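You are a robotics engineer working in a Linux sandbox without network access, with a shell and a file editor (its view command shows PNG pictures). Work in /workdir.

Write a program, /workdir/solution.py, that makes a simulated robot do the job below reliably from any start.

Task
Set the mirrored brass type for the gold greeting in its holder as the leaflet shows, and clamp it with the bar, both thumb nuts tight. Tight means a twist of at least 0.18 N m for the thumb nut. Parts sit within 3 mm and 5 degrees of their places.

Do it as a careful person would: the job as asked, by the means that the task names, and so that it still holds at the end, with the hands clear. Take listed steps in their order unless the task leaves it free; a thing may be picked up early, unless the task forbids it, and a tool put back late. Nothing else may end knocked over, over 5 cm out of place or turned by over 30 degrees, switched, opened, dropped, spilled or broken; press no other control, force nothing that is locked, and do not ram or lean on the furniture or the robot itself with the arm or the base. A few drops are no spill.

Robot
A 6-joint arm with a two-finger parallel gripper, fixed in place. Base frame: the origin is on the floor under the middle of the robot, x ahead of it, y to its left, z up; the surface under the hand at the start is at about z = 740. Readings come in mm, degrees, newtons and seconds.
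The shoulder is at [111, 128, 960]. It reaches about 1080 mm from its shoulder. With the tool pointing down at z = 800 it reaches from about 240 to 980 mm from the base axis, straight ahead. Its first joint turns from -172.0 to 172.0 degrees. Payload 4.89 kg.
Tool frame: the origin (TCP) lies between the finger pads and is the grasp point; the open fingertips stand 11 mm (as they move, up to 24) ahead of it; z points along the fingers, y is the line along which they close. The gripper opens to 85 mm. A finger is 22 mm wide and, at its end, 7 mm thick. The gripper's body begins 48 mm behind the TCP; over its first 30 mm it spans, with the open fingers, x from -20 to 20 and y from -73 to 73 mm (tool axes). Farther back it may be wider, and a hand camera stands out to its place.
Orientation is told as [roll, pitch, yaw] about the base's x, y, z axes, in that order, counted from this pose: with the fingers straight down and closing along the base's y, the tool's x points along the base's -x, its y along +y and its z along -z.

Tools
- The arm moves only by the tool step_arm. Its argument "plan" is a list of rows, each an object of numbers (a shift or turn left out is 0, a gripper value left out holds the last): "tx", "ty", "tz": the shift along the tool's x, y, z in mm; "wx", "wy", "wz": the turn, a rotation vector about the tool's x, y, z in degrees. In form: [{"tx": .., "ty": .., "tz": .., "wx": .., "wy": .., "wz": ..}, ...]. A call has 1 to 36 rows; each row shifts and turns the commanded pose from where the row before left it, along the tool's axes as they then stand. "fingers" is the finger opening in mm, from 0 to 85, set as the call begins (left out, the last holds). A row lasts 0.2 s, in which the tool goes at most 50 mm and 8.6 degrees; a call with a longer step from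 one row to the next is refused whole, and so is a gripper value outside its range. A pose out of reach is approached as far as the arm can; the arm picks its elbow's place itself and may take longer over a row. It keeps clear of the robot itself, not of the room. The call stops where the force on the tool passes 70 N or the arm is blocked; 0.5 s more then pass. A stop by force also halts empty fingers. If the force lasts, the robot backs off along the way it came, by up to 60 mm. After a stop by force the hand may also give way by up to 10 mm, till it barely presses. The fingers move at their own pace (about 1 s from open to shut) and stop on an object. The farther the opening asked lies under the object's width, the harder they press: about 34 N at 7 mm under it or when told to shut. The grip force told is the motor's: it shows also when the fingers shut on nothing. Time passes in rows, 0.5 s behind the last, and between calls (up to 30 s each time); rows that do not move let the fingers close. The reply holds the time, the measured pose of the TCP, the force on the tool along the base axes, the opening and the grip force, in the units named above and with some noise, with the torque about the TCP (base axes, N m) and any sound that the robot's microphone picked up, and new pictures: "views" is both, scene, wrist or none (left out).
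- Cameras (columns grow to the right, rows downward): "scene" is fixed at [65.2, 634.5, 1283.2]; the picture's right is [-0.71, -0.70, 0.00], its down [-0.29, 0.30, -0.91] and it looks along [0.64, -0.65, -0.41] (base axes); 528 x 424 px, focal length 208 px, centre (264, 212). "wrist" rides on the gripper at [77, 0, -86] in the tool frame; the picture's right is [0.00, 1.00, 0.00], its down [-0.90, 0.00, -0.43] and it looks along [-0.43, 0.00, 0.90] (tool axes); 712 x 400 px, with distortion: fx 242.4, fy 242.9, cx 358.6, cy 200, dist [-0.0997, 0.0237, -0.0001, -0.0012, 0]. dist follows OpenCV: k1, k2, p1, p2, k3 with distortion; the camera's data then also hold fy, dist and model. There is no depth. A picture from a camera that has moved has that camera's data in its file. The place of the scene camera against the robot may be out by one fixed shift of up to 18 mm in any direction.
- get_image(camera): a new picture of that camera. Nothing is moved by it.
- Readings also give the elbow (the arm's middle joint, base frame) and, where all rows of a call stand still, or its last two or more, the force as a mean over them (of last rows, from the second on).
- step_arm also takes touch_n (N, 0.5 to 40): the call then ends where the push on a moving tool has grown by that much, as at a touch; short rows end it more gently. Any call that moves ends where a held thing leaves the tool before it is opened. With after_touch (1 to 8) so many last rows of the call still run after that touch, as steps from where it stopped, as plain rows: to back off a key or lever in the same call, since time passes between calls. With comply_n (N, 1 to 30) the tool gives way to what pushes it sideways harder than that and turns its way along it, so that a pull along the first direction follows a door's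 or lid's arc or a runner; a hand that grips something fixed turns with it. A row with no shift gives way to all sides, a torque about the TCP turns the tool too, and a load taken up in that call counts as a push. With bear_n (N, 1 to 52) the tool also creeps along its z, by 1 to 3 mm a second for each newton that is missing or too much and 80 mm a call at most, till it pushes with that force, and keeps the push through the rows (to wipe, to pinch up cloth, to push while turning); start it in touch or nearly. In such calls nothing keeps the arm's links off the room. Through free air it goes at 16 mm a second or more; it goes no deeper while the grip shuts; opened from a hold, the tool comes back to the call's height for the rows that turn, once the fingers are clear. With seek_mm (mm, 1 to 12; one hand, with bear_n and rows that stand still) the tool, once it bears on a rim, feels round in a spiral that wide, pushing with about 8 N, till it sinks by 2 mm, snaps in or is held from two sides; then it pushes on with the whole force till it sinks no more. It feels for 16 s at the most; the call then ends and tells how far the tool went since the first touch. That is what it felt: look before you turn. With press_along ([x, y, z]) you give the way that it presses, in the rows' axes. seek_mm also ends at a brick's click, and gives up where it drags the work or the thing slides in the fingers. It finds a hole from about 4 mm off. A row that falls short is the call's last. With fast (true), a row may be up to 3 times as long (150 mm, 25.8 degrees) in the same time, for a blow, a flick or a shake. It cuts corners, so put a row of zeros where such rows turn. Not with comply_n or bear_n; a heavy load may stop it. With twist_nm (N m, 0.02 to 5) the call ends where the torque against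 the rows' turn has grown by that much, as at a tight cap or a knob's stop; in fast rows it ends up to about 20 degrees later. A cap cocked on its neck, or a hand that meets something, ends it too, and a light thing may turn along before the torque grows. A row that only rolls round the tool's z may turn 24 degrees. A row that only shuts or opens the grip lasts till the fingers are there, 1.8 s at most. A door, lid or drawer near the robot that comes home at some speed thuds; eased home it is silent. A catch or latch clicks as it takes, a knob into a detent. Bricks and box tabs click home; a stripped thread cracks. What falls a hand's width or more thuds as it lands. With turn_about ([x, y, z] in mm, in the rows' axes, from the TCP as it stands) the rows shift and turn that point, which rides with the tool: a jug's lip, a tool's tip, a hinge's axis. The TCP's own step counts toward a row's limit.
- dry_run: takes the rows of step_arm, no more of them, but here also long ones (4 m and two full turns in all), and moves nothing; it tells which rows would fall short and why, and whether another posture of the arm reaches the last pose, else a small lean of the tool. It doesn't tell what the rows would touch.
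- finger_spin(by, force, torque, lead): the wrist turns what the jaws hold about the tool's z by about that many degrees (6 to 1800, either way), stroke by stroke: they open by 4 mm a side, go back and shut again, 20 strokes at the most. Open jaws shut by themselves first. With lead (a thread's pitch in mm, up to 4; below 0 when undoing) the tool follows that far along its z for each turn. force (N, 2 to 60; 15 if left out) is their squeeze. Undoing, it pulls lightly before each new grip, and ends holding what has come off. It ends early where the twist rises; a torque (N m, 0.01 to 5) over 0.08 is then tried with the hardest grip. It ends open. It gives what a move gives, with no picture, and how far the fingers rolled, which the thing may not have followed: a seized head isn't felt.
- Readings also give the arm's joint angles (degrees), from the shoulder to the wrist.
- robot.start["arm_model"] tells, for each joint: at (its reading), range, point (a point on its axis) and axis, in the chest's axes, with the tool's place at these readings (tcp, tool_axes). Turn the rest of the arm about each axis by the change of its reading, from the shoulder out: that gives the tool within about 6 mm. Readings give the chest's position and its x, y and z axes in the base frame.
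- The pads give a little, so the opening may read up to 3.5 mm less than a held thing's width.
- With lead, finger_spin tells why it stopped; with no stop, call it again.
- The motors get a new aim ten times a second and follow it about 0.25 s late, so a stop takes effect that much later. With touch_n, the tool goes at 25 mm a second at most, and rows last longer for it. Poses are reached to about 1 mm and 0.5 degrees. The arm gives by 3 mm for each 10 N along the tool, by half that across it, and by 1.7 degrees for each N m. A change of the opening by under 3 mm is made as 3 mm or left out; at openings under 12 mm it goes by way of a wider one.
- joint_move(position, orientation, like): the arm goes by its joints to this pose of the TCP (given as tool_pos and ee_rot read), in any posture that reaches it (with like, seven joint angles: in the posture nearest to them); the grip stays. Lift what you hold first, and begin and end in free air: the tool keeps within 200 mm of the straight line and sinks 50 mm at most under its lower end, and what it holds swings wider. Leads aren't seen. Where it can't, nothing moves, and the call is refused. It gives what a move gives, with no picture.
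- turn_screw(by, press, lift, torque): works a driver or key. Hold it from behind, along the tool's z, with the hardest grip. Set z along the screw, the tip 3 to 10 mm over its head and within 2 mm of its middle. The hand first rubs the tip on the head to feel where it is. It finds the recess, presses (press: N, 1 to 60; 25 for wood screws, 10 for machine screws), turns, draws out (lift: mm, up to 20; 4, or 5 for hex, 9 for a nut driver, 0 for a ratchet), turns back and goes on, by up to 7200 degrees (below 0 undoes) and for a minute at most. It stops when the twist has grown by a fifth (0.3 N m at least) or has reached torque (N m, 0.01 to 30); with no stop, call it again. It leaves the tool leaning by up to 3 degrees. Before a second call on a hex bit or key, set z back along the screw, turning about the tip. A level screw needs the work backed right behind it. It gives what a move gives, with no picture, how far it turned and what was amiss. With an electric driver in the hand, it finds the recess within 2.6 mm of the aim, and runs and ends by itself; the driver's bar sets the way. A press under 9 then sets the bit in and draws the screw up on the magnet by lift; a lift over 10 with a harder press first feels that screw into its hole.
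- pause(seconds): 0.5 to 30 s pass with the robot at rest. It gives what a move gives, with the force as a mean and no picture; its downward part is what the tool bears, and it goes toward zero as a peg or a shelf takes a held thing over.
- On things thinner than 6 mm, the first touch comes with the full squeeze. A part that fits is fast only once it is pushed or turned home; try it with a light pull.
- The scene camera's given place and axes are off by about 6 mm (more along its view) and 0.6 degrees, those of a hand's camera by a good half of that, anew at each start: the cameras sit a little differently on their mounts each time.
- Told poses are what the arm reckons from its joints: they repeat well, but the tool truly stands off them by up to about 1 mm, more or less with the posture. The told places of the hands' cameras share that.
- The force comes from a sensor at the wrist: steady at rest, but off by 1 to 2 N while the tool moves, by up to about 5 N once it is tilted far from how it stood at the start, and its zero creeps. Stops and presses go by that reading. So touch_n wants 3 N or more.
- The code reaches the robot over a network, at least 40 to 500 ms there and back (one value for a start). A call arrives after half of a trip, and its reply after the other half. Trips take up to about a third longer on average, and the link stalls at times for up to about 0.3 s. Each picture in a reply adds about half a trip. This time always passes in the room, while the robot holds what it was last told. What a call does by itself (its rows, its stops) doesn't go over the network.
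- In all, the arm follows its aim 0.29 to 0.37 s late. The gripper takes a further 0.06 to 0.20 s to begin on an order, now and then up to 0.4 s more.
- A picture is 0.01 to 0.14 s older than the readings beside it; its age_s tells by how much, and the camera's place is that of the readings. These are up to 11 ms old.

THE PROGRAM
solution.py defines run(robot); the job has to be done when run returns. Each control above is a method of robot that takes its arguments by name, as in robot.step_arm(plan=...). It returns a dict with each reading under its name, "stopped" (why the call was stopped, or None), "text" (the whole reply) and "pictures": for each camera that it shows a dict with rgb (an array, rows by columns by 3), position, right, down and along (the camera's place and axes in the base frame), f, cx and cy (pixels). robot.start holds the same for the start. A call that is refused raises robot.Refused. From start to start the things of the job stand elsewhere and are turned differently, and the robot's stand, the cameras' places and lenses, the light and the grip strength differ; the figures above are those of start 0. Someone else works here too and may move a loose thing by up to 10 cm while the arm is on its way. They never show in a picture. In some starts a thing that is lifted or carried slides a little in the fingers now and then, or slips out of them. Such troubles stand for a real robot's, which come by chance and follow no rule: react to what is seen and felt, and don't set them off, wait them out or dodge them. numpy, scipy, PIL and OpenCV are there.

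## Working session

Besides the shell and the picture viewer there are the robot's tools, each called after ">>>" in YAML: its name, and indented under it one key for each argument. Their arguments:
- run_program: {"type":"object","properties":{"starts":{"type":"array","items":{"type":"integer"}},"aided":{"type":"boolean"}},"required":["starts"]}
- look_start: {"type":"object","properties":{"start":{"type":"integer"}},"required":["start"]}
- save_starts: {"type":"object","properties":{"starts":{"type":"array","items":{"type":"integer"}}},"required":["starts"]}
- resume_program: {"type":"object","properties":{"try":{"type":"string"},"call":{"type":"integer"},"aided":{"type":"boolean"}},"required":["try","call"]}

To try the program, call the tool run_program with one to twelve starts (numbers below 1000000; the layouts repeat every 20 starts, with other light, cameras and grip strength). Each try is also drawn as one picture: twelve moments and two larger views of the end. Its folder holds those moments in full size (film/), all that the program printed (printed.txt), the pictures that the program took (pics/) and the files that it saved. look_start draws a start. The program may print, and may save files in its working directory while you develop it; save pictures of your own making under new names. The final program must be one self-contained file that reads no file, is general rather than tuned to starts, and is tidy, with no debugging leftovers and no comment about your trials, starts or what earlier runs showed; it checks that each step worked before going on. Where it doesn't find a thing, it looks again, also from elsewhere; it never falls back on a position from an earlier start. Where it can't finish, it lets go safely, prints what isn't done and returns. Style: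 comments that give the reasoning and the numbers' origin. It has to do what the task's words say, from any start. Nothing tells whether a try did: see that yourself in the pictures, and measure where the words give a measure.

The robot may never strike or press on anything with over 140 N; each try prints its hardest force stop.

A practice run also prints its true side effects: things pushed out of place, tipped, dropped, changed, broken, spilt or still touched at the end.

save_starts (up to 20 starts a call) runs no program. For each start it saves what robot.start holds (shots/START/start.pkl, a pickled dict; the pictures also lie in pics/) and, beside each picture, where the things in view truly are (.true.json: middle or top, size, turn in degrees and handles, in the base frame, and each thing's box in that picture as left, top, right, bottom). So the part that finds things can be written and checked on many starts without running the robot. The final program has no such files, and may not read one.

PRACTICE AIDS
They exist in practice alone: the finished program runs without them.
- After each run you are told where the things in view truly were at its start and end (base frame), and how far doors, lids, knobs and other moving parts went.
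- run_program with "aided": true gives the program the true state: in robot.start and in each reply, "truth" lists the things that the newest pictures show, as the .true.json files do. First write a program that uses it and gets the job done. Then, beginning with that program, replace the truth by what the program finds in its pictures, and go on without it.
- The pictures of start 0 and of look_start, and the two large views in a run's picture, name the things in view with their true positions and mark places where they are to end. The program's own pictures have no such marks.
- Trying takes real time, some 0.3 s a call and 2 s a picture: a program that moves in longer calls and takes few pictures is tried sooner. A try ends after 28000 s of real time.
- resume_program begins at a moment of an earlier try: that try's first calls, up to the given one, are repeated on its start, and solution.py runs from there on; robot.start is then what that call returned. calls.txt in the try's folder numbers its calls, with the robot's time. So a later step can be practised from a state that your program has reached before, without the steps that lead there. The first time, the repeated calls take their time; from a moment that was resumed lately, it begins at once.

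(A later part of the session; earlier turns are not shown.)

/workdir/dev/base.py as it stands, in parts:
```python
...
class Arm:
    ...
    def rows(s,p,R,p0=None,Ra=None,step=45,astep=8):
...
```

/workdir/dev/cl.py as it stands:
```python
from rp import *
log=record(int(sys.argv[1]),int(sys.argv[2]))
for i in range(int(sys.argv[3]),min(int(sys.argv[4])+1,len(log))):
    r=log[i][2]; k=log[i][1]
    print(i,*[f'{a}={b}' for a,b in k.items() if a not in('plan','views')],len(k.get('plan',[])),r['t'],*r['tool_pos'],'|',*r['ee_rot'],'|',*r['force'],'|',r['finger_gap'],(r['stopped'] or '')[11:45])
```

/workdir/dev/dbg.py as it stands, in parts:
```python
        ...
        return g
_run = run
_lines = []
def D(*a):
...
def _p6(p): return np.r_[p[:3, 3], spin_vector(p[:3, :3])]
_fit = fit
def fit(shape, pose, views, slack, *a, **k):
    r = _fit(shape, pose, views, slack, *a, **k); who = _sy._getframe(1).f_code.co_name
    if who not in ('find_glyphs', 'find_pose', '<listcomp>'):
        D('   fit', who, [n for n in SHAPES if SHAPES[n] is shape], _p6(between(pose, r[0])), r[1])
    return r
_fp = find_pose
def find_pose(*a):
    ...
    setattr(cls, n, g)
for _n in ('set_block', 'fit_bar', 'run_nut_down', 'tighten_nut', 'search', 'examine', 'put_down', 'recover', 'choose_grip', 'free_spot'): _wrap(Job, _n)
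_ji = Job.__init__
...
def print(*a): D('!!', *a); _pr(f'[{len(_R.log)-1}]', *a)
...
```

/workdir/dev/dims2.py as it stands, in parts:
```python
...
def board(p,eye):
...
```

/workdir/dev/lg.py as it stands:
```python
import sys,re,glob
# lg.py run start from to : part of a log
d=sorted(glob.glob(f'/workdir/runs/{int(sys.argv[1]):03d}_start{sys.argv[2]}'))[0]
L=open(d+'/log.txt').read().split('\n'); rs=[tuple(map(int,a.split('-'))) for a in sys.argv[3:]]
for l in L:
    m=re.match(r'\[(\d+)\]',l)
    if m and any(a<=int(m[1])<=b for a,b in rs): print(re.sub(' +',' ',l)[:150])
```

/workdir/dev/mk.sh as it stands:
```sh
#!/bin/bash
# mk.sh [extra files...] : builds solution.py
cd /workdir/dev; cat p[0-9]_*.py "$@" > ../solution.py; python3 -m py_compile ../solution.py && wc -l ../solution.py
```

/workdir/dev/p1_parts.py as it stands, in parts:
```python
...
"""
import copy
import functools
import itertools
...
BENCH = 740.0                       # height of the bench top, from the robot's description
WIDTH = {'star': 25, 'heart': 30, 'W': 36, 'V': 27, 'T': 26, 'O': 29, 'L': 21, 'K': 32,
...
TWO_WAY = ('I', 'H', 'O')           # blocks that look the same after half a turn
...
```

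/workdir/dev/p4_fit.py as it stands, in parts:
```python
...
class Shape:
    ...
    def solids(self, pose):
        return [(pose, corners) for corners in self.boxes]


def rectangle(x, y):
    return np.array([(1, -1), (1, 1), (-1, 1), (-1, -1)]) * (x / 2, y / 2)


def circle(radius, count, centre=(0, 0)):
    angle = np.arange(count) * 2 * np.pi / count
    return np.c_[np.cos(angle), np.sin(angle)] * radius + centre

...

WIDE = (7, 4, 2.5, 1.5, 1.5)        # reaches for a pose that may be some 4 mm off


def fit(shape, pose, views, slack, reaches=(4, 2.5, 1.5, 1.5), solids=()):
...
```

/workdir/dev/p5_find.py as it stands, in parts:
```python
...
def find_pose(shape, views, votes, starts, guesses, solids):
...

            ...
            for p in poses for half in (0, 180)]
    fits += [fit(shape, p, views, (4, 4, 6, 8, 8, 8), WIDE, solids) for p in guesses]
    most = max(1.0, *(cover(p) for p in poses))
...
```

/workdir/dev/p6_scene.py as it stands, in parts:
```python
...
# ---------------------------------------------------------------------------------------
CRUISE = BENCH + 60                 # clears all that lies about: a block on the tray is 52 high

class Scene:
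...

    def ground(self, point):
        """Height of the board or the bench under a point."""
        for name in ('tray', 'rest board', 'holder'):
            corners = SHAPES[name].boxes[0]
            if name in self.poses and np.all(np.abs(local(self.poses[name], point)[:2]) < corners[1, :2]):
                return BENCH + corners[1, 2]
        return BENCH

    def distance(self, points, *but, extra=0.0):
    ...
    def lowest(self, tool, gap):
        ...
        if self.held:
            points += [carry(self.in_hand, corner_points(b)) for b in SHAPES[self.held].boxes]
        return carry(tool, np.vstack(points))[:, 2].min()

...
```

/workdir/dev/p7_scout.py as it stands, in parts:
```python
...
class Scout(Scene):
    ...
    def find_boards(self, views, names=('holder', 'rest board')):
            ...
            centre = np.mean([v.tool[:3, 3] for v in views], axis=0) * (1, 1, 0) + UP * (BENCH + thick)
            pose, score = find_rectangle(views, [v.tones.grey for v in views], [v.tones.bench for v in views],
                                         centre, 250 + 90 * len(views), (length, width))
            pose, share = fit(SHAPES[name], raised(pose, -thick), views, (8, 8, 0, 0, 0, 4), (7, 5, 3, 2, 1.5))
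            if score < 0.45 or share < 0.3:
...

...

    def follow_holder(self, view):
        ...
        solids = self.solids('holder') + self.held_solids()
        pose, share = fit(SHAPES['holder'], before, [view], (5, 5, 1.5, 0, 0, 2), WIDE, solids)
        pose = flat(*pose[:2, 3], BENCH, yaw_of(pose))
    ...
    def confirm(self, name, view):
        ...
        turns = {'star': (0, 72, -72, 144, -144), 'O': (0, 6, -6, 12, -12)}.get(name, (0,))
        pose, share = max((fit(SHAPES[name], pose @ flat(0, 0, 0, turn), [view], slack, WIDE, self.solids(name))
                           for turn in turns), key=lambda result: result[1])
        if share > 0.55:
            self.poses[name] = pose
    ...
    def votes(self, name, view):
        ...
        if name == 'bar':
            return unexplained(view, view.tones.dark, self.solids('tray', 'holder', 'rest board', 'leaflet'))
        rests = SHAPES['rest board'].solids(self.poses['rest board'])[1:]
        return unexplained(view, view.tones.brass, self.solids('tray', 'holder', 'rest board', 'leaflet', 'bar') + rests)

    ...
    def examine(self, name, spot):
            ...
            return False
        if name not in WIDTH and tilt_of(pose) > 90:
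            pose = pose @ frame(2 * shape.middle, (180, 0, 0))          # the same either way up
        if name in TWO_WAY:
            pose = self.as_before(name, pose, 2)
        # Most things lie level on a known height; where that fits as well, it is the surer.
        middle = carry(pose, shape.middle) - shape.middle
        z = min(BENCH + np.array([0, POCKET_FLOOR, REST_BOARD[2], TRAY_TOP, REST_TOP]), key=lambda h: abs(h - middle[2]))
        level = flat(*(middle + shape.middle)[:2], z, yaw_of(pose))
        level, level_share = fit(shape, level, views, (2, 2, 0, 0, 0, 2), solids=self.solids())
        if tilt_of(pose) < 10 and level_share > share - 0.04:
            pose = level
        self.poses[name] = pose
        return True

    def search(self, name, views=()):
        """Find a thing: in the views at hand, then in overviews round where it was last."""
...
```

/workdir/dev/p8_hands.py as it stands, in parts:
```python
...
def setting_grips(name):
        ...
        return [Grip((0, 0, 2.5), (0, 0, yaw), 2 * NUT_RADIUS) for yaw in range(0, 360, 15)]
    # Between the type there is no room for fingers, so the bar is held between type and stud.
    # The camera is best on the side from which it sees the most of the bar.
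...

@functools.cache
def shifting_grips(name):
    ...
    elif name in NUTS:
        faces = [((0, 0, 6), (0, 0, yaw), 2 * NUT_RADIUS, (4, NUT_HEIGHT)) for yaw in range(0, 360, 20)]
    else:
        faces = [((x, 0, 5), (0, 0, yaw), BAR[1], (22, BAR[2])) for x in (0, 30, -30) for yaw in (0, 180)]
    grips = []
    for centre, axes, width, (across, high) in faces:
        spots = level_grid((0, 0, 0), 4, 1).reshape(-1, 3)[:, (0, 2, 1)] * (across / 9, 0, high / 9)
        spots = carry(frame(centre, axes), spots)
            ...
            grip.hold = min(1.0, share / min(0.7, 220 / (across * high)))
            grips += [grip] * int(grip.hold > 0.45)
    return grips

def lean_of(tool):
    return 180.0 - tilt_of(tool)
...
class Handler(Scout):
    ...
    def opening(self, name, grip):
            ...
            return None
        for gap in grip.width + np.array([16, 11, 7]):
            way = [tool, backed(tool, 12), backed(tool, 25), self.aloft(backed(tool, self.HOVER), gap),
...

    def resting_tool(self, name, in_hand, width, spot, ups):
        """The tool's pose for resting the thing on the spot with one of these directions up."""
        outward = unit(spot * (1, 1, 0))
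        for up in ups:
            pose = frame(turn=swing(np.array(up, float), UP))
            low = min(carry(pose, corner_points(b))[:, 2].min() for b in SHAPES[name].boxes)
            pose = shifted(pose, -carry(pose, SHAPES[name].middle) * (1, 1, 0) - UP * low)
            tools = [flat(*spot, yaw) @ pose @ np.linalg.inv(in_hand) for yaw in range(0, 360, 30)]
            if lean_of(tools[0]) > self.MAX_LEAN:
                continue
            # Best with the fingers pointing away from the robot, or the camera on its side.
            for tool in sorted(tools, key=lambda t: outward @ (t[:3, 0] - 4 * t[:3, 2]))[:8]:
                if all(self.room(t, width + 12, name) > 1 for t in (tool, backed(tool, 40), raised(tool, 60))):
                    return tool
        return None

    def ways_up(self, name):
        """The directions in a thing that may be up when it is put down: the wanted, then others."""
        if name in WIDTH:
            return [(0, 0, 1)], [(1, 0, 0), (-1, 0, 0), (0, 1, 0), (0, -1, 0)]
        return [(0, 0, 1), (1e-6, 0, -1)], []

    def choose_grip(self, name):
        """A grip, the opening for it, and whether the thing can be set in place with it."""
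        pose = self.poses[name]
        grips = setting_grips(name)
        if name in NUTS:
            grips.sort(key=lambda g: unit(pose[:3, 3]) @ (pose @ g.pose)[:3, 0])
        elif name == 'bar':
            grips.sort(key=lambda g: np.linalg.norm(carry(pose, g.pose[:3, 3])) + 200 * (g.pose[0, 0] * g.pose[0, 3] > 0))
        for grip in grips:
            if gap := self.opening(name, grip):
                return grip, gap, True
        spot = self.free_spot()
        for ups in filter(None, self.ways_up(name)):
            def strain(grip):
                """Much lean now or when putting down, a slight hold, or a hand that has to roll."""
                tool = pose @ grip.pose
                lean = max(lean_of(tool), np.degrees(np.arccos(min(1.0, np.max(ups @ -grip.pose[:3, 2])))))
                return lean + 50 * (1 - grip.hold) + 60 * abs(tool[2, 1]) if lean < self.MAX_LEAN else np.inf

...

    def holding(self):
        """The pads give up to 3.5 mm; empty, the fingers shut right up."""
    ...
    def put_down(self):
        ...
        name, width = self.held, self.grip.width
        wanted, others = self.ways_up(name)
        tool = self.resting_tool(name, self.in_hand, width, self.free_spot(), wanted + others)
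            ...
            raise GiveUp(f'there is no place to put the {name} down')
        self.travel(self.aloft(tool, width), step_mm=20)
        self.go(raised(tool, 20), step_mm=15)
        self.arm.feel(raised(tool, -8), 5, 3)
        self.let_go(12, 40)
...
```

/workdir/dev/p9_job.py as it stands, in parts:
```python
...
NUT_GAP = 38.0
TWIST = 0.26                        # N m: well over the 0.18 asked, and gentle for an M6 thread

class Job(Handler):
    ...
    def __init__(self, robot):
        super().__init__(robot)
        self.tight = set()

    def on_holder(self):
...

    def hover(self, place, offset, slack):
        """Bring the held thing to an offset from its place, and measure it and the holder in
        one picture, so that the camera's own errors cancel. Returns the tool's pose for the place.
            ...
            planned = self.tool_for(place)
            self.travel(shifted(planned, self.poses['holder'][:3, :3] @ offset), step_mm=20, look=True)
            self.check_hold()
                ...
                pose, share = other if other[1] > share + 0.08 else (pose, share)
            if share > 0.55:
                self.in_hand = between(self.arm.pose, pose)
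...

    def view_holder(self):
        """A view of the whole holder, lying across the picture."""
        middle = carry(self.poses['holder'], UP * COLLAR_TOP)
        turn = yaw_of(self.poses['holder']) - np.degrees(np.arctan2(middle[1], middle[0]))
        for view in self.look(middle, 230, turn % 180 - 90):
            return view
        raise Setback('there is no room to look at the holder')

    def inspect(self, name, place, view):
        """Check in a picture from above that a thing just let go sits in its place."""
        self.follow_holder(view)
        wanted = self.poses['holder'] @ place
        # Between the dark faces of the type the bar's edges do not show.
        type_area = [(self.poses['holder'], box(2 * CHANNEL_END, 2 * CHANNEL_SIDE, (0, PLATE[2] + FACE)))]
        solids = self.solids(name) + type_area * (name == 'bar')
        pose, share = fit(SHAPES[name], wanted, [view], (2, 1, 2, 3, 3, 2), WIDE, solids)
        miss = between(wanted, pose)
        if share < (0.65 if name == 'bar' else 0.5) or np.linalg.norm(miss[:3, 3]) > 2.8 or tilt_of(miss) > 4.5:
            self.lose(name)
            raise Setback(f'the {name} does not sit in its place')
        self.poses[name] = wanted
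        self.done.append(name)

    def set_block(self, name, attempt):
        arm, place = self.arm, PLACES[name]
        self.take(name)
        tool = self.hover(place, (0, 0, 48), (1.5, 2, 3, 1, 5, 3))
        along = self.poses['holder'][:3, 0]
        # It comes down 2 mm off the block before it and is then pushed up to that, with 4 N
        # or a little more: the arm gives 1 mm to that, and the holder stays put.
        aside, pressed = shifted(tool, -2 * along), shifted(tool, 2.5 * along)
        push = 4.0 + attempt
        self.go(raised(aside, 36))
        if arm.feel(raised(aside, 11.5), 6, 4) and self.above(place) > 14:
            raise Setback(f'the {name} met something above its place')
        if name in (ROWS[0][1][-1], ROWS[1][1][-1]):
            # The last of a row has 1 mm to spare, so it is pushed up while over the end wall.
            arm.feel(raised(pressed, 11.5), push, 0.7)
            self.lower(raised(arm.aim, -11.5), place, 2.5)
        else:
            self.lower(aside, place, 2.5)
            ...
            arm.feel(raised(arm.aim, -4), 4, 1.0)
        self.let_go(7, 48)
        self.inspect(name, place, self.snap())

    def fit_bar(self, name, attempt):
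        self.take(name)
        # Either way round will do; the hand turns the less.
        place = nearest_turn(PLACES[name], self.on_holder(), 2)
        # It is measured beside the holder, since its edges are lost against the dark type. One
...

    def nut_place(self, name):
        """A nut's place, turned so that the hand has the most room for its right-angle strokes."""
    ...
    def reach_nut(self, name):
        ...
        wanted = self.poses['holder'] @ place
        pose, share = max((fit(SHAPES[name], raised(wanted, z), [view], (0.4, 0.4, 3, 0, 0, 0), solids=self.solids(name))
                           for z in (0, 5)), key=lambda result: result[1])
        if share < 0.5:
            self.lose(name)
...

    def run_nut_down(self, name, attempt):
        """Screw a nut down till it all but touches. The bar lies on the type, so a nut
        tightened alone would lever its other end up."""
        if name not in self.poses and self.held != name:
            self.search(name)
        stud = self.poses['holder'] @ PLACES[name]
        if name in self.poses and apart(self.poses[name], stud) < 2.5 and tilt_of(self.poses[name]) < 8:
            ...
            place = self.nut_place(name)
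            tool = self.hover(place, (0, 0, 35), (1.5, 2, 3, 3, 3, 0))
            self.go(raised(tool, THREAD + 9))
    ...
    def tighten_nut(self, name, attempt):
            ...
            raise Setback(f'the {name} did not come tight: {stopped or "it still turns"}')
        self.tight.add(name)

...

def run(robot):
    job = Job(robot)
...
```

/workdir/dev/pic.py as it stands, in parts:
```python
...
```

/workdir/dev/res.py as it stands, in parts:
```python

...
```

View /tmp/m.png

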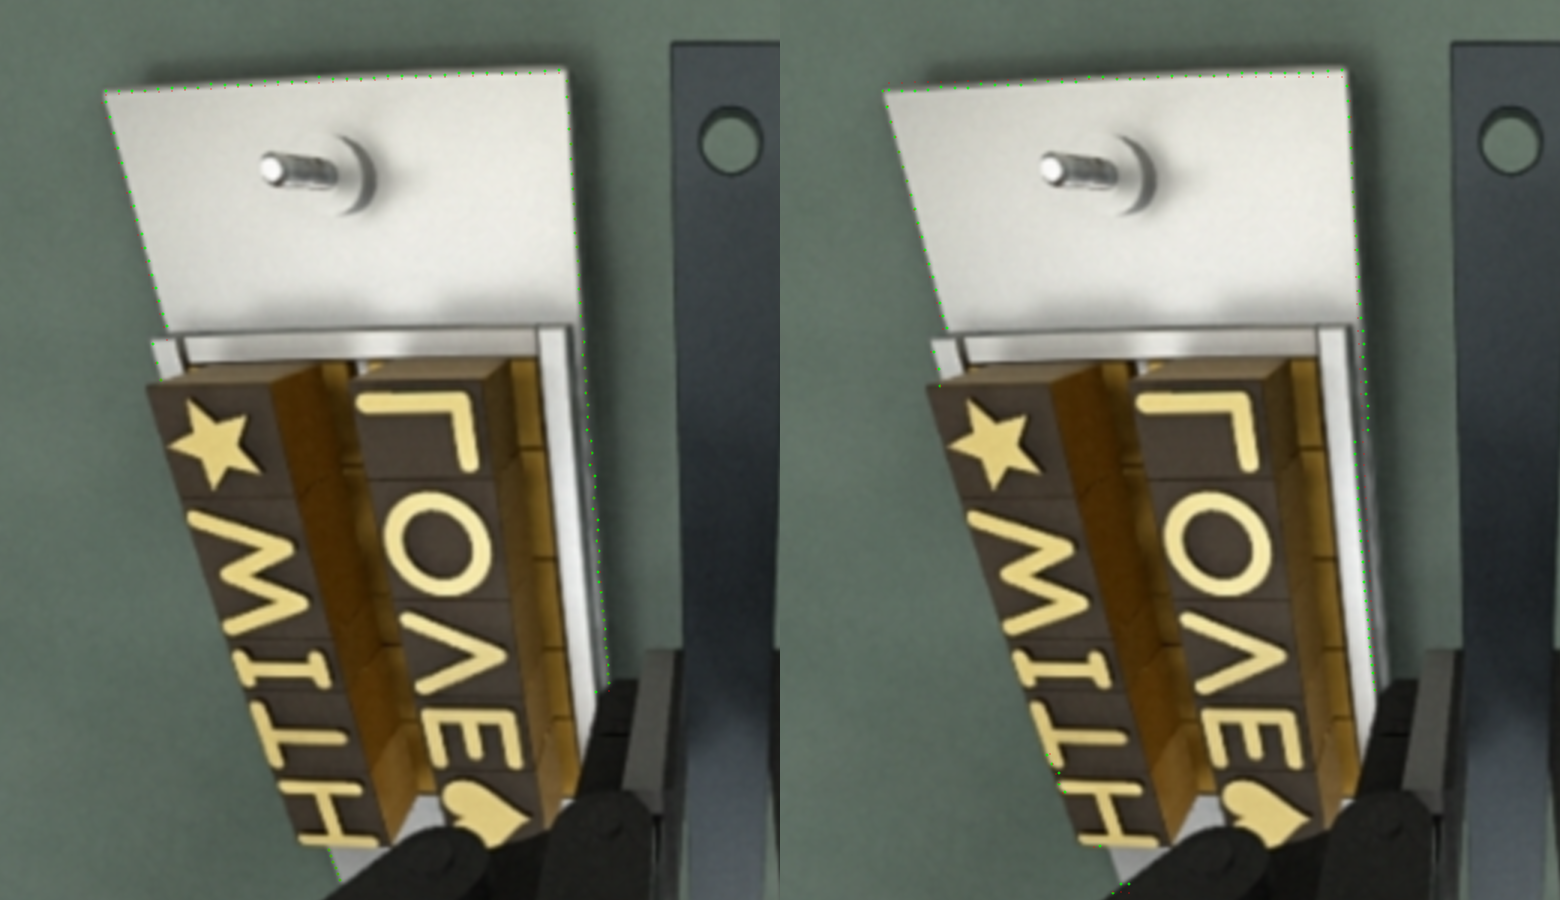

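```bash
cd /workdir/dev; mkdir -p bak; cp p*.py bak/; python3 - <<'E'
import re
def sub(f,a,b):
    s=open(f).read(); assert s.count(a)==1,(f,a,s.count(a)); open(f,'w').write(s.replace(a,b))

sub('p1_parts.py',"import copy\n","import collections\nimport copy\n")
# ---- shapes
sub('p4_fit.py',"""        return [(pose, corners) for corners in self.boxes]
""","""        return [(pose, corners) for corners in self.boxes]

    def corners(self, pose):
        return carry(pose, np.vstack([corner_points(corners) for corners in self.boxes]))

    def laid(self, turn, point):
        \"\"\"The pose at this turn with the middle over the point and the lowest corner level with it.\"\"\"
        pose = frame(turn=turn) @ frame(-self.middle)
        return shifted(pose, point - UP * self.corners(pose)[:, 2].min())
""")
sub('p4_fit.py',"""WIDE = (7, 4, 2.5, 1.5, 1.5)        # reaches for a pose that may be some 4 mm off

""","")
s=open('p4_fit.py').read().rstrip('\n')
s+='''


def best_fit(shape, poses, views, slack, solids=()):
    """The best fit from any of the poses. A long reach pulls in a pose that is some 4 mm off,
    but may snap to a stronger edge nearby, so a short one is tried too."""
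    return max((fit(shape, pose, views, slack, reaches, solids) for pose in poses
                for reaches in ((2, 1.5, 1.5), (7, 4, 2.5, 1.5, 1.5))), key=lambda result: result[1])


'''
open('p4_fit.py','w').write(s)
sub('p5_find.py',"fits += [fit(shape, p, views, (4, 4, 6, 8, 8, 8), WIDE, solids) for p in guesses]","fits += [best_fit(shape, [p], views, (4, 4, 6, 8, 8, 8), solids) for p in guesses]")
sub('p6_scene.py',"            points += [carry(self.in_hand, corner_points(b)) for b in SHAPES[self.held].boxes]\n","            points.append(SHAPES[self.held].corners(self.in_hand))\n")
sub('p6_scene.py','''    def ground(self, point):
        """Height of the board or the bench under a point."""
        for name in ('tray', 'rest board', 'holder'):
            corners = SHAPES[name].boxes[0]
            if name in self.poses and np.all(np.abs(local(self.poses[name], point)[:2]) < corners[1, :2]):
                return BENCH + corners[1, 2]
        return BENCH
''','''    def over(self, board, points):
        """Whether any of the points lies over this board."""
        half = SHAPES[board].boxes[0][1, :2]
        return board in self.poses and np.any(np.all(np.abs(local(self.poses[board], points)[..., :2]) < half, -1))

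    def ground(self, point):
        """Height of the board or the bench under a point."""
        return BENCH + max(SHAPES[board].boxes[0][1, 2] * self.over(board, point) for board in BOARDS)
''')
sub('p6_scene.py',"CRUISE = BENCH + 60 ","BOARDS = ('tray', 'holder', 'rest board')\nCRUISE = BENCH + 60 ")

# ---- scout
sub('p7_scout.py','''            pose, score = find_rectangle(views, [v.tones.grey for v in views], [v.tones.bench for v in views],
                                         centre, 250 + 90 * len(views), (length, width))
''','''            # The other plate is much like it, and so is blanked out where it is known.
            others = self.solids(name, *WIDTH, 'bar', *NUTS) + [s for n, p in found.items() for s in SHAPES[n].solids(p)]
            grey = [v.tones.grey * (1 - painted(outlines(v, others), v.tones.grey.shape)) for v in views]
            pose, score = find_rectangle(views, grey, [v.tones.bench for v in views],
                                         centre, 250 + 90 * len(views), (length, width))
''')
sub('p7_scout.py','''        pose, share = fit(SHAPES['holder'], before, [view], (5, 5, 1.5, 0, 0, 2), WIDE, solids)''','''        pose, share = best_fit(SHAPES['holder'], [before], [view], (5, 5, 1.5, 0, 0, 2), solids)''')
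sub('p7_scout.py','''        pose, share = max((fit(SHAPES[name], pose @ flat(0, 0, 0, turn), [view], slack, WIDE, self.solids(name))
                           for turn in turns), key=lambda result: result[1])
''','''        starts = [pose @ flat(0, 0, 0, turn) for turn in turns]
        pose, share = best_fit(SHAPES[name], starts, [view], slack, self.solids(name))
''')
sub('p7_scout.py',"self.solids('tray', 'holder', 'rest board', 'leaflet'))","self.solids(*BOARDS, 'leaflet'))")
sub('p7_scout.py',"self.solids('tray', 'holder', 'rest board', 'leaflet', 'bar') + rests)","self.solids(*BOARDS, 'leaflet', 'bar') + rests)")
sub('p7_scout.py','''        if name not in WIDTH and tilt_of(pose) > 90:
            pose = pose @ frame(2 * shape.middle, (180, 0, 0))          # the same either way up
        if name in TWO_WAY:
            pose = self.as_before(name, pose, 2)
        # Most things lie level on a known height; where that fits as well, it is the surer.
        middle = carry(pose, shape.middle) - shape.middle
        z = min(BENCH + np.array([0, POCKET_FLOOR, REST_BOARD[2], TRAY_TOP, REST_TOP]), key=lambda h: abs(h - middle[2]))
        level = flat(*(middle + shape.middle)[:2], z, yaw_of(pose))
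        level, level_share = fit(shape, level, views, (2, 2, 0, 0, 0, 2), solids=self.solids())
        if tilt_of(pose) < 10 and level_share > share - 0.04:
            pose = level
        self.poses[name] = pose
        return True
''','''        if name not in WIDTH and tilt_of(pose) > 90:
            pose = pose @ frame(2 * shape.middle, (180, 0, 0))          # the same either way up
        if name in TWO_WAY:
            pose = self.as_before(name, pose, 2)
        # Most things lie flat on a known height; where that fits as well, it is the surer.
        upright = np.abs(pose[2, :3]) == np.abs(pose[2, :3]).max()
        righting = swing(pose[:3, :3] @ (upright * np.sign(pose[2, :3])), UP)
        middle = carry(pose, shape.middle)
        level = min((shape.laid(spin(righting) @ pose[:3, :3], middle * (1, 1, 0) + UP * (BENCH + z))
                     for z in (0, POCKET_FLOOR, REST_BOARD[2], TRAY_TOP, REST_TOP)),
                    key=lambda p: np.linalg.norm(carry(p, shape.middle) - middle))
        level, level_share = fit(shape, level, views, 3 * np.r_[~upright, upright], solids=self.solids())
        self.poses[name] = level if np.linalg.norm(righting) < 12 and level_share > share - 0.04 else pose
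        return True
''')

# ---- hands
s=open('p8_hands.py').read()
a=s.index("    # Between the type there is no room for fingers"); b=s.index("@functools.cache")
s=s[:a]+'''    # Held by an end, the bar's 2.7 N would turn it in a weak grip. Between the type there is
    # no room for fingers, so they take only its upper half, which lets it just reach the studs.
    # 20 mm off its middle, the camera sees an end of it.
    return [Grip((side * x, 0, BAR[2] / 2), (0, 0, 90 + 90 * side), BAR[1]) for x in (20, -20) for side in (1, -1)]


'''+s[b:]
s=s.replace('''for yaw in range(0, 360, 20)]
    else:
        faces = [((x, 0, 5), (0, 0, yaw), BAR[1], (22, BAR[2])) for x in (0, 30, -30) for yaw in (0, 180)]
''','''for yaw in range(0, 360, 20)]
        faces += [((0, 0, 6), (roll, 0, 0), NUT_HEIGHT, (20, 20)) for roll in (90, -90)]
    else:
        faces = [((x, 0, 5), (0, 0, yaw), BAR[1], (22, BAR[2])) for x in (0, 30, -30) for yaw in (0, 180)]
        faces += [((x, 0, 5), (roll, 0, 0), BAR[2], (22, BAR[1])) for x in (0, 30, -30) for roll in (90, -90)]
''')
s=s.replace("grips += [grip] * int(grip.hold > 0.45)","grips += [grip] * int(grip.hold > 0.25)")
s=s.replace("np.array([16, 11, 7])","np.array([16, 11, 7, 5])")
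a=s.index("    def resting_tool"); b=s.index("    def holding")
s=s[:a]+'''    def resting_tool(self, name, in_hand, width, spot, ups):
        """The tool's pose for resting the thing on the spot with one of these directions up.
        Where a finger would meet the bench first, the thing is left a little way to fall."""
        outward = unit(spot * (1, 1, 0))
        for up, fall in itertools.product(ups, (0, 4, 12)):
            turn = spin(swing(unit(np.array(up, float)), UP))
            tools = [SHAPES[name].laid(spin((0, 0, yaw)) @ turn, spot + UP * fall) @ np.linalg.inv(in_hand)
                     for yaw in range(0, 360, 30)]
            if lean_of(tools[0]) > self.MAX_LEAN or (fall > 4 and name in WIDTH):
                continue
            # Best with the fingers pointing away from the robot, or the camera on its side.
            for tool in sorted(tools, key=lambda t: outward @ (t[:3, 0] - 4 * t[:3, 2]))[:8]:
                if all(self.room(t, width + 12, name) > 1 for t in (tool, backed(tool, 40), raised(tool, 60))):
                    return tool
        return None

    def choose_grip(self, name):
        """A grip, the opening for it, and whether the thing can be set in place with it."""
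        pose = self.poses[name]
        grips = setting_grips(name)
        if name not in WIDTH:
            # The camera is best on the robot's side, away from the leaflet.
            grips.sort(key=lambda g: unit(pose[:3, 3]) @ (pose @ g.pose)[:3, 0] + 2 * (g.pose[0, 0] * g.pose[0, 3] < -10))
        for grip in grips:
            if gap := self.opening(name, grip):
                return grip, gap, True
        spot = self.free_spot()
        # Failing all else, a slight hold will do to bring it out into the open as it lies.
        for ups, hold in [(ups, 0.45) for ups in ways_up(name)] + [([pose[2, :3]], 0.0)]:
            def strain(grip):
                """Much lean now or when putting down, a slight hold, or a hand that has to roll."""
                tool = pose @ grip.pose
                after = np.degrees(np.arccos(min(1.0, np.max(unit(np.array(ups, float)) @ -grip.pose[:3, 2]))))
                lean = max(lean_of(tool), after)
                return lean + 50 * (1 - grip.hold) + 60 * abs(tool[2, 1]) if lean < self.MAX_LEAN else np.inf

            for grip in sorted((g for g in shifting_grips(name) if g.hold > hold and strain(g) < np.inf), key=strain):
                if gap := self.opening(name, grip):
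                    if self.resting_tool(name, np.linalg.inv(grip.pose), grip.width, spot, ups) is not None:
                        return grip, gap, False
        self.slide_out(name)
        raise Setback(f'there was no room to grip the {name}')

    def slide_out(self, name):
        """Press the shut fingertips on a thing that is hemmed in, and slide it to where it has room."""
        shape, pose = SHAPES[name], self.poses[name]
        points = carry(pose, np.vstack([skin(corners, 5) for corners in shape.boxes]))
        middle, top = carry(pose, shape.middle), points[:, 2].max()
        gripped = np.linalg.norm(points - middle, axis=1) < 35
        walls = [(p, corners) for p, corners in self.solids(name)
                 if carry(p, corner_points(corners))[:, 2].max() > points[:, 2].min() + 3]

        def rooms(shift):
            return np.min([box_distance(points + shift, *wall) for wall in walls], axis=0)

        # It may brush past what it touches now, and wants 16 mm round it for a finger.
        best, slide, brush = -np.inf, np.zeros(3), min(rooms(0).min(), 0.0) - 1.0
        for way in np.c_[circle(1, 72), np.zeros(72)]:
            for length in range(10, 180, 10):
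                room = rooms(length * way)
                if room.min() < brush:
                    break
                if (gain := min(room[gripped].min(), 16) - 0.04 * length) > best:
                    best, slide = gain, length * way
        tools = [tool_pose((*middle[:2], top + tip_ahead(0)), yaw_of(pose) + yaw) for yaw in range(0, 360, 15)]
        tool = max(tools, key=lambda t: min(8, *(self.room(shifted(t, s * slide), 0, name) for s in (0, 0.5, 1)))
                   + abs(t[:3, 0] @ pose[:3, 0]))
        self.lose(name)
        self.travel(self.aloft(raised(tool, 20), 0), 0)
        self.go(raised(tool, 8), step_mm=15)
        if self.arm.feel(raised(tool, middle[2] - top), 5, 1.5):
            # The pads grip better than the bench; 2 mm more make the push about 10 N.
            self.go(raised(self.arm.aim, -2), free=False)
            self.arm.feel(shifted(self.arm.aim, slide), 14, 4)
            self.last_seen[name] = shifted(pose, slide)

'''+s[b:]
s=s.replace('''def lean_of(tool):''','''def ways_up(name):
    """The directions in a thing that may be up when it is put down: the wanted ones, and those
    that lead there. A block is turned over by way of a side; the others fall flat from a slant."""
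    if name in WIDTH:
        return [(0, 0, 1)], [(1, 0, 0), (-1, 0, 0), (0, 1, 0), (0, -1, 0)]
    sides = [(0, 1), (0, -1)] if name == 'bar' else circle(1, 12)
    return [(0, 0, 1), (1e-6, 0, -1)], [(*side, z) for side in sides for z in (1.2, -1.2)]


def lean_of(tool):''')
a=s.index("        wanted, others = self.ways_up(name)"); b=s.index("        self.travel(self.aloft(tool, width), step_mm=20)")
s=s[:a]+'''        spot, (wanted, others) = self.free_spot(), ways_up(name)
        tool = self.resting_tool(name, self.in_hand, width, spot, wanted + others)
        if tool is None:
            tool = tool_pose(spot, np.degrees(np.arctan2(spot[1], spot[0])))
            tool = raised(tool, BENCH - self.lowest(tool, width))
'''+s[b:]
s=s.replace("self.arm.feel(raised(tool, -8), 5, 3)","self.arm.feel(raised(tool, -12), 5, 3)")
open('p8_hands.py','w').write(s)
E
python3 st.py 23 1 107 >/dev/null; grep -n "WIDE" p*.py
```

```text
p9_job.py:52:            pose, share = fit(SHAPES[name], believed, [view], slack, WIDE)
p9_job.py:54:                other = fit(SHAPES[name], raised(believed, -sunk), [view], slack, WIDE)
p9_job.py:96:        pose, share = fit(SHAPES[name], wanted, [view], (2, 1, 2, 3, 3, 2), WIDE, solids)
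```

```bash
cd /workdir/dev; python3 - <<'E'
s=open('p9_job.py').read()
def sub(a,b):
    global s
    assert s.count(a)==1,(a,s.count(a)); s=s.replace(a,b)
def span(a,b,new):
    global s
    i=s.index(a); j=s.index(b,i); s=s[:i]+new+s[j:]
sub("        self.tight = set()\n","        self.tight = []             # the nuts in the order in which they came tight\n")
sub("def hover(self, place, offset, slack):\n        \"\"\"Bring the held thing to an offset from its place,","def hover(self, place, height, slack):\n        \"\"\"Bring the held thing to a height over its place,")
span("            self.travel(shifted(planned, self.poses['holder'][:3, :3] @ offset)","            if share > 0.55:",'''            self.travel(raised(planned, height), step_mm=20, look=True)
            self.check_hold()
            view, believed = self.snap(), self.arm.pose @ self.in_hand
            solids = [(believed, box(170, 60, 80))] * (name == 'bar')       # its ends alone show well
            pose, share = best_fit(SHAPES[name], [believed], [view], slack, solids)
            for sunk in (4, 8, 12):
                other = best_fit(SHAPES[name], [raised(believed, -sunk)], [view], slack, solids)
                pose, share = other if other[1] > share + 0.08 else (pose, share)
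''')
span("    def view_holder(self):","    def set_block",'''    def view_holder(self):
        """Views of the whole holder from its two long sides, which together show heights well."""
        middle = carry(self.poses['holder'], UP * COLLAR_TOP)
        turn = (yaw_of(self.poses['holder']) - np.degrees(np.arctan2(middle[1], middle[0]))) % 180
        views = [view for side in (-90, 90) for view in self.look(middle, 230, wrap(turn + side))]
        if not views:
            raise Setback('there is no room to look at the holder')
        return views

    def sits(self, name, place, views):
        """Whether the views show the thing in its place, inside the 3 mm and 5 degrees allowed."""
        wanted = self.poses['holder'] @ place
        # Between the dark faces of the type the bar's edges do not show.
        type_area = [(self.poses['holder'], box(2 * CHANNEL_END, 2 * CHANNEL_SIDE, (0, PLATE[2] + FACE)))]
        solids = self.solids(name) + self.held_solids() + type_area * (name == 'bar')
        pose, share = best_fit(SHAPES[name], [wanted], views, (2, 1, 2, 3, 3, 2), solids)
        miss = between(wanted, pose)
        return share > (0.65 if name == 'bar' else 0.5) and np.linalg.norm(miss[:3, 3]) < 2.8 and tilt_of(miss) < 4.5

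    def inspect(self, name, place, views):
        """Check a thing that was just let go, and count it as done."""
        self.follow_holder(views[-1])
        if not self.sits(name, place, views):
            self.lose(name)
            raise Setback(f'the {name} does not sit in its place')
        self.poses[name] = self.poses['holder'] @ place
        self.done.append(name)

    def review(self):
        """See that the type set so far still stands, since what falls on it may shift it.
        A block that has shifted is to be set anew, and so are those after it in its row."""
        views = self.view_holder()
        self.follow_holder(views[-1])
        for _, names in ROWS:
            for name in [n for n in names if n in self.done]:
                face = carry(self.poses[name], [UP * FACE])
                clear = [view for view in views if view.sees(face, self.solids(name) + self.held_solids())[0]]
                if clear and not self.sits(name, PLACES[name], clear):
                    self.done = [n for n in self.done if n not in names[names.index(name):]]
                    self.lose(name)

    def find_missing(self):
        for name in PLACES:
            if name not in self.poses and name != self.held:
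                self.search(name)

    def make_way(self, name):
        """Take off the holder what lies there before its turn, the last first."""
        for other in reversed(PLACES):
            if other in self.poses.keys() - {name, *self.done} and self.over('holder', SHAPES[other].corners(self.poses[other])):
                if self.held:
                    self.put_down()
                    self.find_missing()
                self.pick(other)
                self.put_down()
                self.find_missing()

''')
sub("self.hover(place, (0, 0, 48), ","self.hover(place, 48, ")
sub("push = 4.0 + attempt","push = 4.0 + min(attempt, 2)")
sub("""        self.let_go(7, 48)
        self.inspect(name, place, self.snap())""","""        self.let_go(7, 48)
        self.inspect(name, place, [self.snap()])""")
span("    def fit_bar(self, name, attempt):","    def nut_place",'''    def fit_bar(self, name):
        """Start the bar on the studs, and let it slide down them between the rows."""
        self.take(name)
        # Either way round will do; the hand turns the less.
        place = nearest_turn(PLACES[name], self.on_holder(), 2)
        started = raised(place, STUD_TOP - COLLAR_TOP - 1)
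        tool = self.hover(started, 30, (1, 0.3, 2, 0, 3, 0.2))
        self.go(raised(tool, 10), step_mm=15)
        self.lower(tool, started, 2.0)
        self.let_go(10, 40)
        self.inspect(name, place, self.view_holder())

''')
span("        pose, share = max((fit(SHAPES[name], raised(wanted, z)","        if share < 0.5:",'''        pose, share = max((fit(SHAPES[name], raised(wanted, z), [view], (0.4, 0.4, 3, 0, 0, 0), solids=self.solids(name))
                           for z in (0, 5)), key=lambda result: result[1])
''')
sub("def run_nut_down(self, name, attempt):","def run_nut_down(self, name):")
sub("""        if name not in self.poses and self.held != name:
            self.search(name)
        stud =""","        stud =")
sub("self.hover(place, (0, 0, 35), ","self.hover(place, 35, ")
sub("""        self.inspect(name, place, self.snap())

    def tighten_nut(self, name, attempt):
        if name not in self.done:
            self.run_nut_down(name, attempt)
""","""        self.inspect(name, place, [self.snap()])

    def tighten_nut(self, name):
""")
span("        self.tight.add(name)","def run(robot):",'''        self.tight.append(name)

    def next_step(self, attempt):
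        """Do the first of the leaflet's steps that is still open."""
        if self.held and attempt % 3 == 2:      # twice in vain with one grip: take it anew
            self.put_down()
        self.find_missing()
        if self.done and 'bar' not in self.done and (attempt or len(self.done) == len(block_places())):
            self.review()
            self.find_missing()
        name = next((name for name in PLACES if name not in self.done), None)
        if name is None:
            return self.tighten_nut(TIGHTENING[len(self.tight)])
        self.tight.clear()
        if self.held not in (None, name):
            self.put_down()
            self.find_missing()
        self.make_way(name)
        if name in WIDTH:
            return self.set_block(name, attempt)
        return self.run_nut_down(name) if name in NUTS else self.fit_bar(name)

    def persist(self, step):
        """Go at a step till it works out, ten times at the most."""
        for attempt in range(10):
            try:
                if attempt:
                    self.recover()
                return step(attempt)
            except Setback as setback:
                print(f'Setback: {setback}')
        raise GiveUp('the same step failed ten times')

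    def carry_out(self):
        self.persist(lambda attempt: self.survey())
        for _ in range(3 * (len(PLACES) + len(TIGHTENING))):
            self.persist(self.next_step)
            if len(self.tight) == len(TIGHTENING):
                return
        raise GiveUp('the type does not stay in its place')

    def stand_clear(self, attempt):
        if self.held:
            self.put_down()
        self.go(raised(self.arm.aim, max(0.0, BENCH + 220 - self.arm.aim[2, 3])))


''')
sub("TWIST = 0.26 ","TIGHTENING = NUTS[::-1] * 2         # each nut works on the other through the bar: in turn, twice\nTWIST = 0.26 ")
open('p9_job.py','w').write(s)

s=open('dbg.py').read()
sub("""_fit = fit
def fit(shape, pose, views, slack, *a, **k):
    r = _fit(shape, pose, views, slack, *a, **k); who = _sy._getframe(1).f_code.co_name
    if who not in ('find_glyphs', 'find_pose', '<listcomp>'):
        D('   fit', who, [n for n in SHAPES if SHAPES[n] is shape], _p6(between(pose, r[0])), r[1])
    return r
""","""_fit, _bf = fit, best_fit
def fit(shape, pose, views, slack, *a, **k):
    r = _fit(shape, pose, views, slack, *a, **k); who = _sy._getframe(1).f_code.co_name
    if who == '<genexpr>': who = _sy._getframe(2).f_code.co_name
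    if who not in ('find_glyphs', 'find_pose', '<listcomp>', 'best_fit'):
        D('   fit', who, [n for n in SHAPES if SHAPES[n] is shape], _p6(between(pose, r[0])), r[1])
    return r
def best_fit(shape, poses, *a, **k):
    r = _bf(shape, poses, *a, **k); f = _sy._getframe(1); who = f.f_code.co_name
    if who not in ('find_pose', '<listcomp>') and not (who == 'hover' and 'sunk' in f.f_locals and r[1] < f.f_locals['share'] + 0.08 and 'believed' in f.f_locals and poses[0] is not f.f_locals['believed']):
        D('   fit', who, [n for n in SHAPES if SHAPES[n] is shape], _p6(between(f.f_locals['believed'] if who == 'hover' else poses[0], r[0])), r[1])
    return r
""")
sub("'put_down', 'recover',","'put_down', 'recover', 'review', 'slide_out',")
open('dbg.py','w').write(s)
E
cat > cont.py <<'E'
def _run(robot):
    j=load_job(robot,open('/workdir/dev/key.txt').read().strip())
    j.survey=lambda: None
    globals()['Job']=lambda r: j
    _run0(robot)
E
sed -i 's/^_run = run$/_run = _run0 = run/' dbg.py
echo 23_3_234 > key.txt; ./mk.sh dbg.py res.py cont.py; python3 -m pyflakes ../solution.py 2>/dev/null | head
```

```text
2001 ../solution.py
```

>>> resume_program:
  try: "023_start3"
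  call: 234

```text
start 3: the program ran to its end; ended at 1198 s after 138 calls; force stops 0; side effects: none; picture: runs/027_start3/film.png
truly, at the start (base frame, mm): type holder middle [663.0, 270.0, 760.0], turned -149.0 degrees; brass star block middle [528.0, 351.0, 763.0], turned -39.0 degrees; letter w block middle [435.0, 427.0, 763.0], turned -39.0 degrees; letter i block middle [632.0, 479.0, 763.0], turned -39.0 degrees; letter t block middle [580.0, 415.0, 763.0], turned -39.0 degrees; letter h block middle [586.0, 517.0, 763.0], turned -39.0 degrees; letter l block middle [487.0, 491.0, 763.0], turned -39.0 degrees; letter o block middle [534.0, 453.0, 763.0], turned -39.0 degrees; letter v block middle [389.0, 465.0, 763.0], turned -39.0 degrees; letter e block middle [539.0, 554.0, 763.0], turned -39.0 degrees; brass heart block middle [482.0, 389.0, 763.0], turned -39.0 degrees; clamp bar middle [881.0, 133.0, 764.0], turned 46.0 degrees; thumb nut middle [1008.0, 132.0, 755.0], turned -34.0 degrees; thumb nut middle [971.0, 77.0, 755.0], turned 146.0 degrees
truly, at the end (base frame, mm): type holder middle [663.0, 270.0, 760.0], turned -149.0 degrees; brass star block middle [697.0, 317.0, 768.0], turned 31.0 degrees; letter w block middle [671.0, 301.0, 768.0], turned 31.0 degrees; letter i block middle [649.0, 288.0, 768.0], turned 31.0 degrees; letter t block middle [632.0, 277.0, 768.0], turned 31.0 degrees; letter h block middle [608.0, 264.0, 768.0], turned 31.0 degrees; letter l block middle [723.0, 277.0, 773.0], turned 31.0 degrees; letter o block middle [701.0, 265.0, 772.0], turned 32.0 degrees; letter v block middle [676.0, 252.0, 768.0], turned 31.0 degrees; letter e block middle [655.0, 239.0, 768.0], turned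 31.0 degrees; brass heart block middle [673.0, 100.0, 756.0], turned 180.0 degrees; clamp bar middle [577.0, 327.0, 745.0], turned 52.0 degrees; type board middle [510.0, 472.0, 746.0], turned -39.0 degrees; clamp board middle [903.0, 113.0, 749.0], turned -44.0 degrees; leaflet middle [905.0, 466.0, 873.0], turned -45.0 degrees; letter k block middle [441.0, 529.0, 763.0], turned -39.0 degrees
[14] Setback: the fingers met something on the way to the heart
[26] Setback: the fingers met something on the way to the heart
[38] Setback: the fingers met something on the way to the heart
[65] Setback: the fingers met something on the way to the E
[77] Setback: the fingers met something on the way to the E
[89] Setback: the fingers met something on the way to the E
[101] Setback: the fingers met something on the way to the E
[113] Setback: the fingers met something on the way to the E
[125] Setback: the fingers met something on the way to the E
[137] Setback: the fingers met something on the way to the E
[137] Cannot go on: the same step failed ten times
[138] Not done: L not in place, O not in place, V not in place, E not in place, heart not in place, bar not in place, first nut not in place, second nut not in place, first nut not tight, second nut not tight
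```

```bash
cd /workdir/dev; python3 lg.py 27 3 0-66 | cut -c1-130; python3 cl.py 27 3 11 14;  python3 pic.py 27 3 5 11 62 59
```

```text
[0] search bar t 659.20
[1] examine bar [571.2 323.8 764. ] t 662.90
[4] find_pose [577.2 326.9 739.5] tilt 3.64 yaw 52.51 share 0.62 vote 0.98800796
[4] fit examine ['bar'] [-0.1 0.1 0. 0. -0. -0. ] 0.63
[4] review t 675.00
[6] fit follow_holder ['holder'] [-0.1 0.1 0.3 0. 0. 0. ] 0.96
[6] fit sits ['star'] [ 0.1 0.2 0.4 -0.3 0. 0. ] 0.77
[6] fit sits ['W'] [ 0.5 0.4 0.2 0.6 -0.4 -0. ] 0.67
[6] fit sits ['I'] [-0.3 -0.1 0.1 0.5 0.8 0.1] 0.54
[6] fit sits ['T'] [-0.1 0.1 0. 0.8 0.3 0. ] 0.63
[6] fit sits ['H'] [ 0.3 0.1 0.2 -0.1 -0.3 -0. ] 0.89
[6] fit sits ['L'] [ 0.1 -0.4 5. -4.3 -0.2 2.4] 0.52
[6] fit sits ['O'] [ 0.4 -0.1 5. -5.4 -0.7 0.5] 0.51
[6] fit sits ['V'] [-0.2 -0.1 0.5 -0.2 0.1 -0.3] 0.70
[6] fit sits ['E'] [-1. -0.2 0.4 -0.1 1.5 -0. ] 0.68
[6] fit sits ['heart'] [-0.6 -0.1 0.4 0. 0.2 0.4] 0.81
[6] search L t 691.40
[7] examine L [722.7 280.8 768. ] t 695.90
[10] find_pose [725.3 273.3 757.8] tilt 15.25 yaw 31.63 share 0.78 vote 0.48625067
[10] fit examine ['L'] [-0. -1.8 0. 0. -0. -0.1] 0.44
[10] grip [ 0. 0. 37.8] lean 0.00 44.00 True at [632.2 225. 752. ]
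[11] fit confirm ['heart'] [-0.6 0.2 0. 0. 0. 0.3] 0.64
[14] !! Setback: the fingers met something on the way to the heart
[14] recover t 723.20
[16] search heart t 725.60
[17] examine heart [632.1 224.8 768. ] t 730.80
[20] find_pose [629.9 224.8 752.5] tilt 2.96 yaw 31.76 share 0.74 vote 0.5784766
[20] fit examine ['heart'] [ 0.7 -0.4 -0. 0. -0. -0.4] 0.66
[20] review t 742.20
[22] fit follow_holder ['holder'] [-0.1 -0. 0.5 0. 0. -0. ] 0.99
[22] fit sits ['star'] [ 0.3 -0.1 0.8 -0.5 -0.1 -0.2] 0.78
[22] fit sits ['W'] [ 1. -0.1 0.3 -0.2 -1. -0. ] 0.66
[22] fit sits ['I'] [ 0.5 -0.2 0.4 0.5 -0.2 -0. ] 0.57
[22] fit sits ['T'] [-0.8 -0.2 0.2 0.6 1.9 0. ] 0.60
[22] fit sits ['H'] [ 0.7 -0.1 0.6 -0.3 -0.4 -0.2] 0.88
[22] grip [ 0. 0. 37.8] lean 2.96 39.00 True at [629.9 224.8 752.5]
[23] fit confirm ['heart'] [ 0.5 0.2 -0.2 0.5 -0.9 -0.3] 0.84
[26] !! Setback: the fingers met something on the way to the heart
[26] recover t 769.90
[28] search heart t 772.30
[29] examine heart [631.9 224.7 768. ] t 777.70
[32] find_pose [630.2 225. 752.8] tilt 2.79 yaw 31.68 share 0.73 vote 0.5695813
[32] fit examine ['heart'] [ 0.6 -0.4 0. -0. -0. -0.3] 0.67
[32] review t 789.00
[34] fit follow_holder ['holder'] [ 0.3 -0.3 0.2 0. 0. 0. ] 0.97
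[34] fit sits ['star'] [ 0.3 0.6 -0.2 0.1 -0.1 -0. ] 0.79
[34] fit sits ['W'] [ 0.8 0.2 -0.7 -0.2 -0.9 0. ] 0.68
[34] fit sits ['I'] [-0.2 0.2 -0.5 0.6 0.6 -0.3] 0.54
[34] fit sits ['T'] [-0.5 0.2 -0.6 0.6 0.8 0.3] 0.59
[34] fit sits ['H'] [-0.3 0.5 -0.4 0.2 0.4 -0.2] 0.88
[34] grip [ 0. 0. 37.8] lean 2.79 39.00 True at [630.2 225. 752.8]
[35] fit confirm ['heart'] [ 0.3 0.2 -0.5 0.5 -0.9 -0.3] 0.82
[38] !! Setback: the fingers met something on the way to the heart
[38] recover t 817.80
[40] search heart t 820.10
[41] examine heart [631.9 224.6 768. ] t 825.60
[44] find_pose [630.1 224.8 752.3] tilt 2.61 yaw 31.78 share 0.75 vote 0.56931084
[44] fit examine ['heart'] [ 0.6 -0.3 0. 0. 0. -0.1] 0.66
[44] review t 837.00
[46] fit follow_holder ['holder'] [-0.2 0. 0.3 0. 0. -0. ] 0.94
[46] fit sits ['star'] [ 0.2 0.5 0.3 0.2 0.2 -0.1] 0.77
[46] fit sits ['W'] [ 0.9 0.2 -0. -0. -0.9 0.1] 0.69
[46] fit sits ['I'] [ 0.4 0.1 -0. 0.6 -0.1 0.2] 0.54
[46] fit sits ['T'] [-0.2 0.2 -0.1 0.6 0.6 -0.1] 0.64
[46] fit sits ['H'] [ 0.4 0.1 0.1 -0.2 -0.3 0. ] 0.86
[46] grip [ 0. 0. 37.8] lean 2.61 39.00 True at [630.1 224.8 752.3]
[47] fit confirm ['heart'] [ 0.3 0.1 -0.1 0.7 -0.8 -0.3] 0.83
[52] put_down t 870.80
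[52] spot [672.9 99.8 740. ]
[55] feel True [ -29.5 -128.4 -11.3] yaw 148.71 F [-0.2 -0.1 -0.9] M [ 0.1 -0.4 0.1] gap 28.10
[57] search heart t 883.00
[58] examine heart [673.3 100.2 756. ] t 885.50
[61] find_pose [672.6 99.7 740.1] tilt 0.58 yaw -179.72 share 0.81 vote 0.520044
[61] fit examine ['heart'] [-0.1 0.1 0. -0. -0. 0.2] 0.80
[61] grip [-2. 0. 37.8] lean 0.00 44.00 True at [654.8 238.8 752. ]
[62] fit confirm ['E'] [-0.2 0.2 0. 0. 0. 0.2] 0.79
[65] !! Setback: the fingers met something on the way to the E
[65] recover t 912.50
11 fingers=44.0 35 718.4 632.1 225.0 839.8 | -0.2 0.0 -148.6 | 0.0 0.4 1.2 | 44.4 
12 fingers=44.0 4 720.3 631.6 224.8 811.9 | -0.2 0.0 -148.6 | -0.1 -0.1 1.5 | 44.4 
13 touch_n=6 6 722.1 631.7 224.8 799.2 | -0.3 -0.1 -148.6 | 0.5 0.2 2.2 | 44.9 row 6: the force on the tool chang
14 2 723.2 631.6 224.8 825.2 | -0.2 0.0 -148.5 | 0.1 -0.3 1.3 | 44.4 
```

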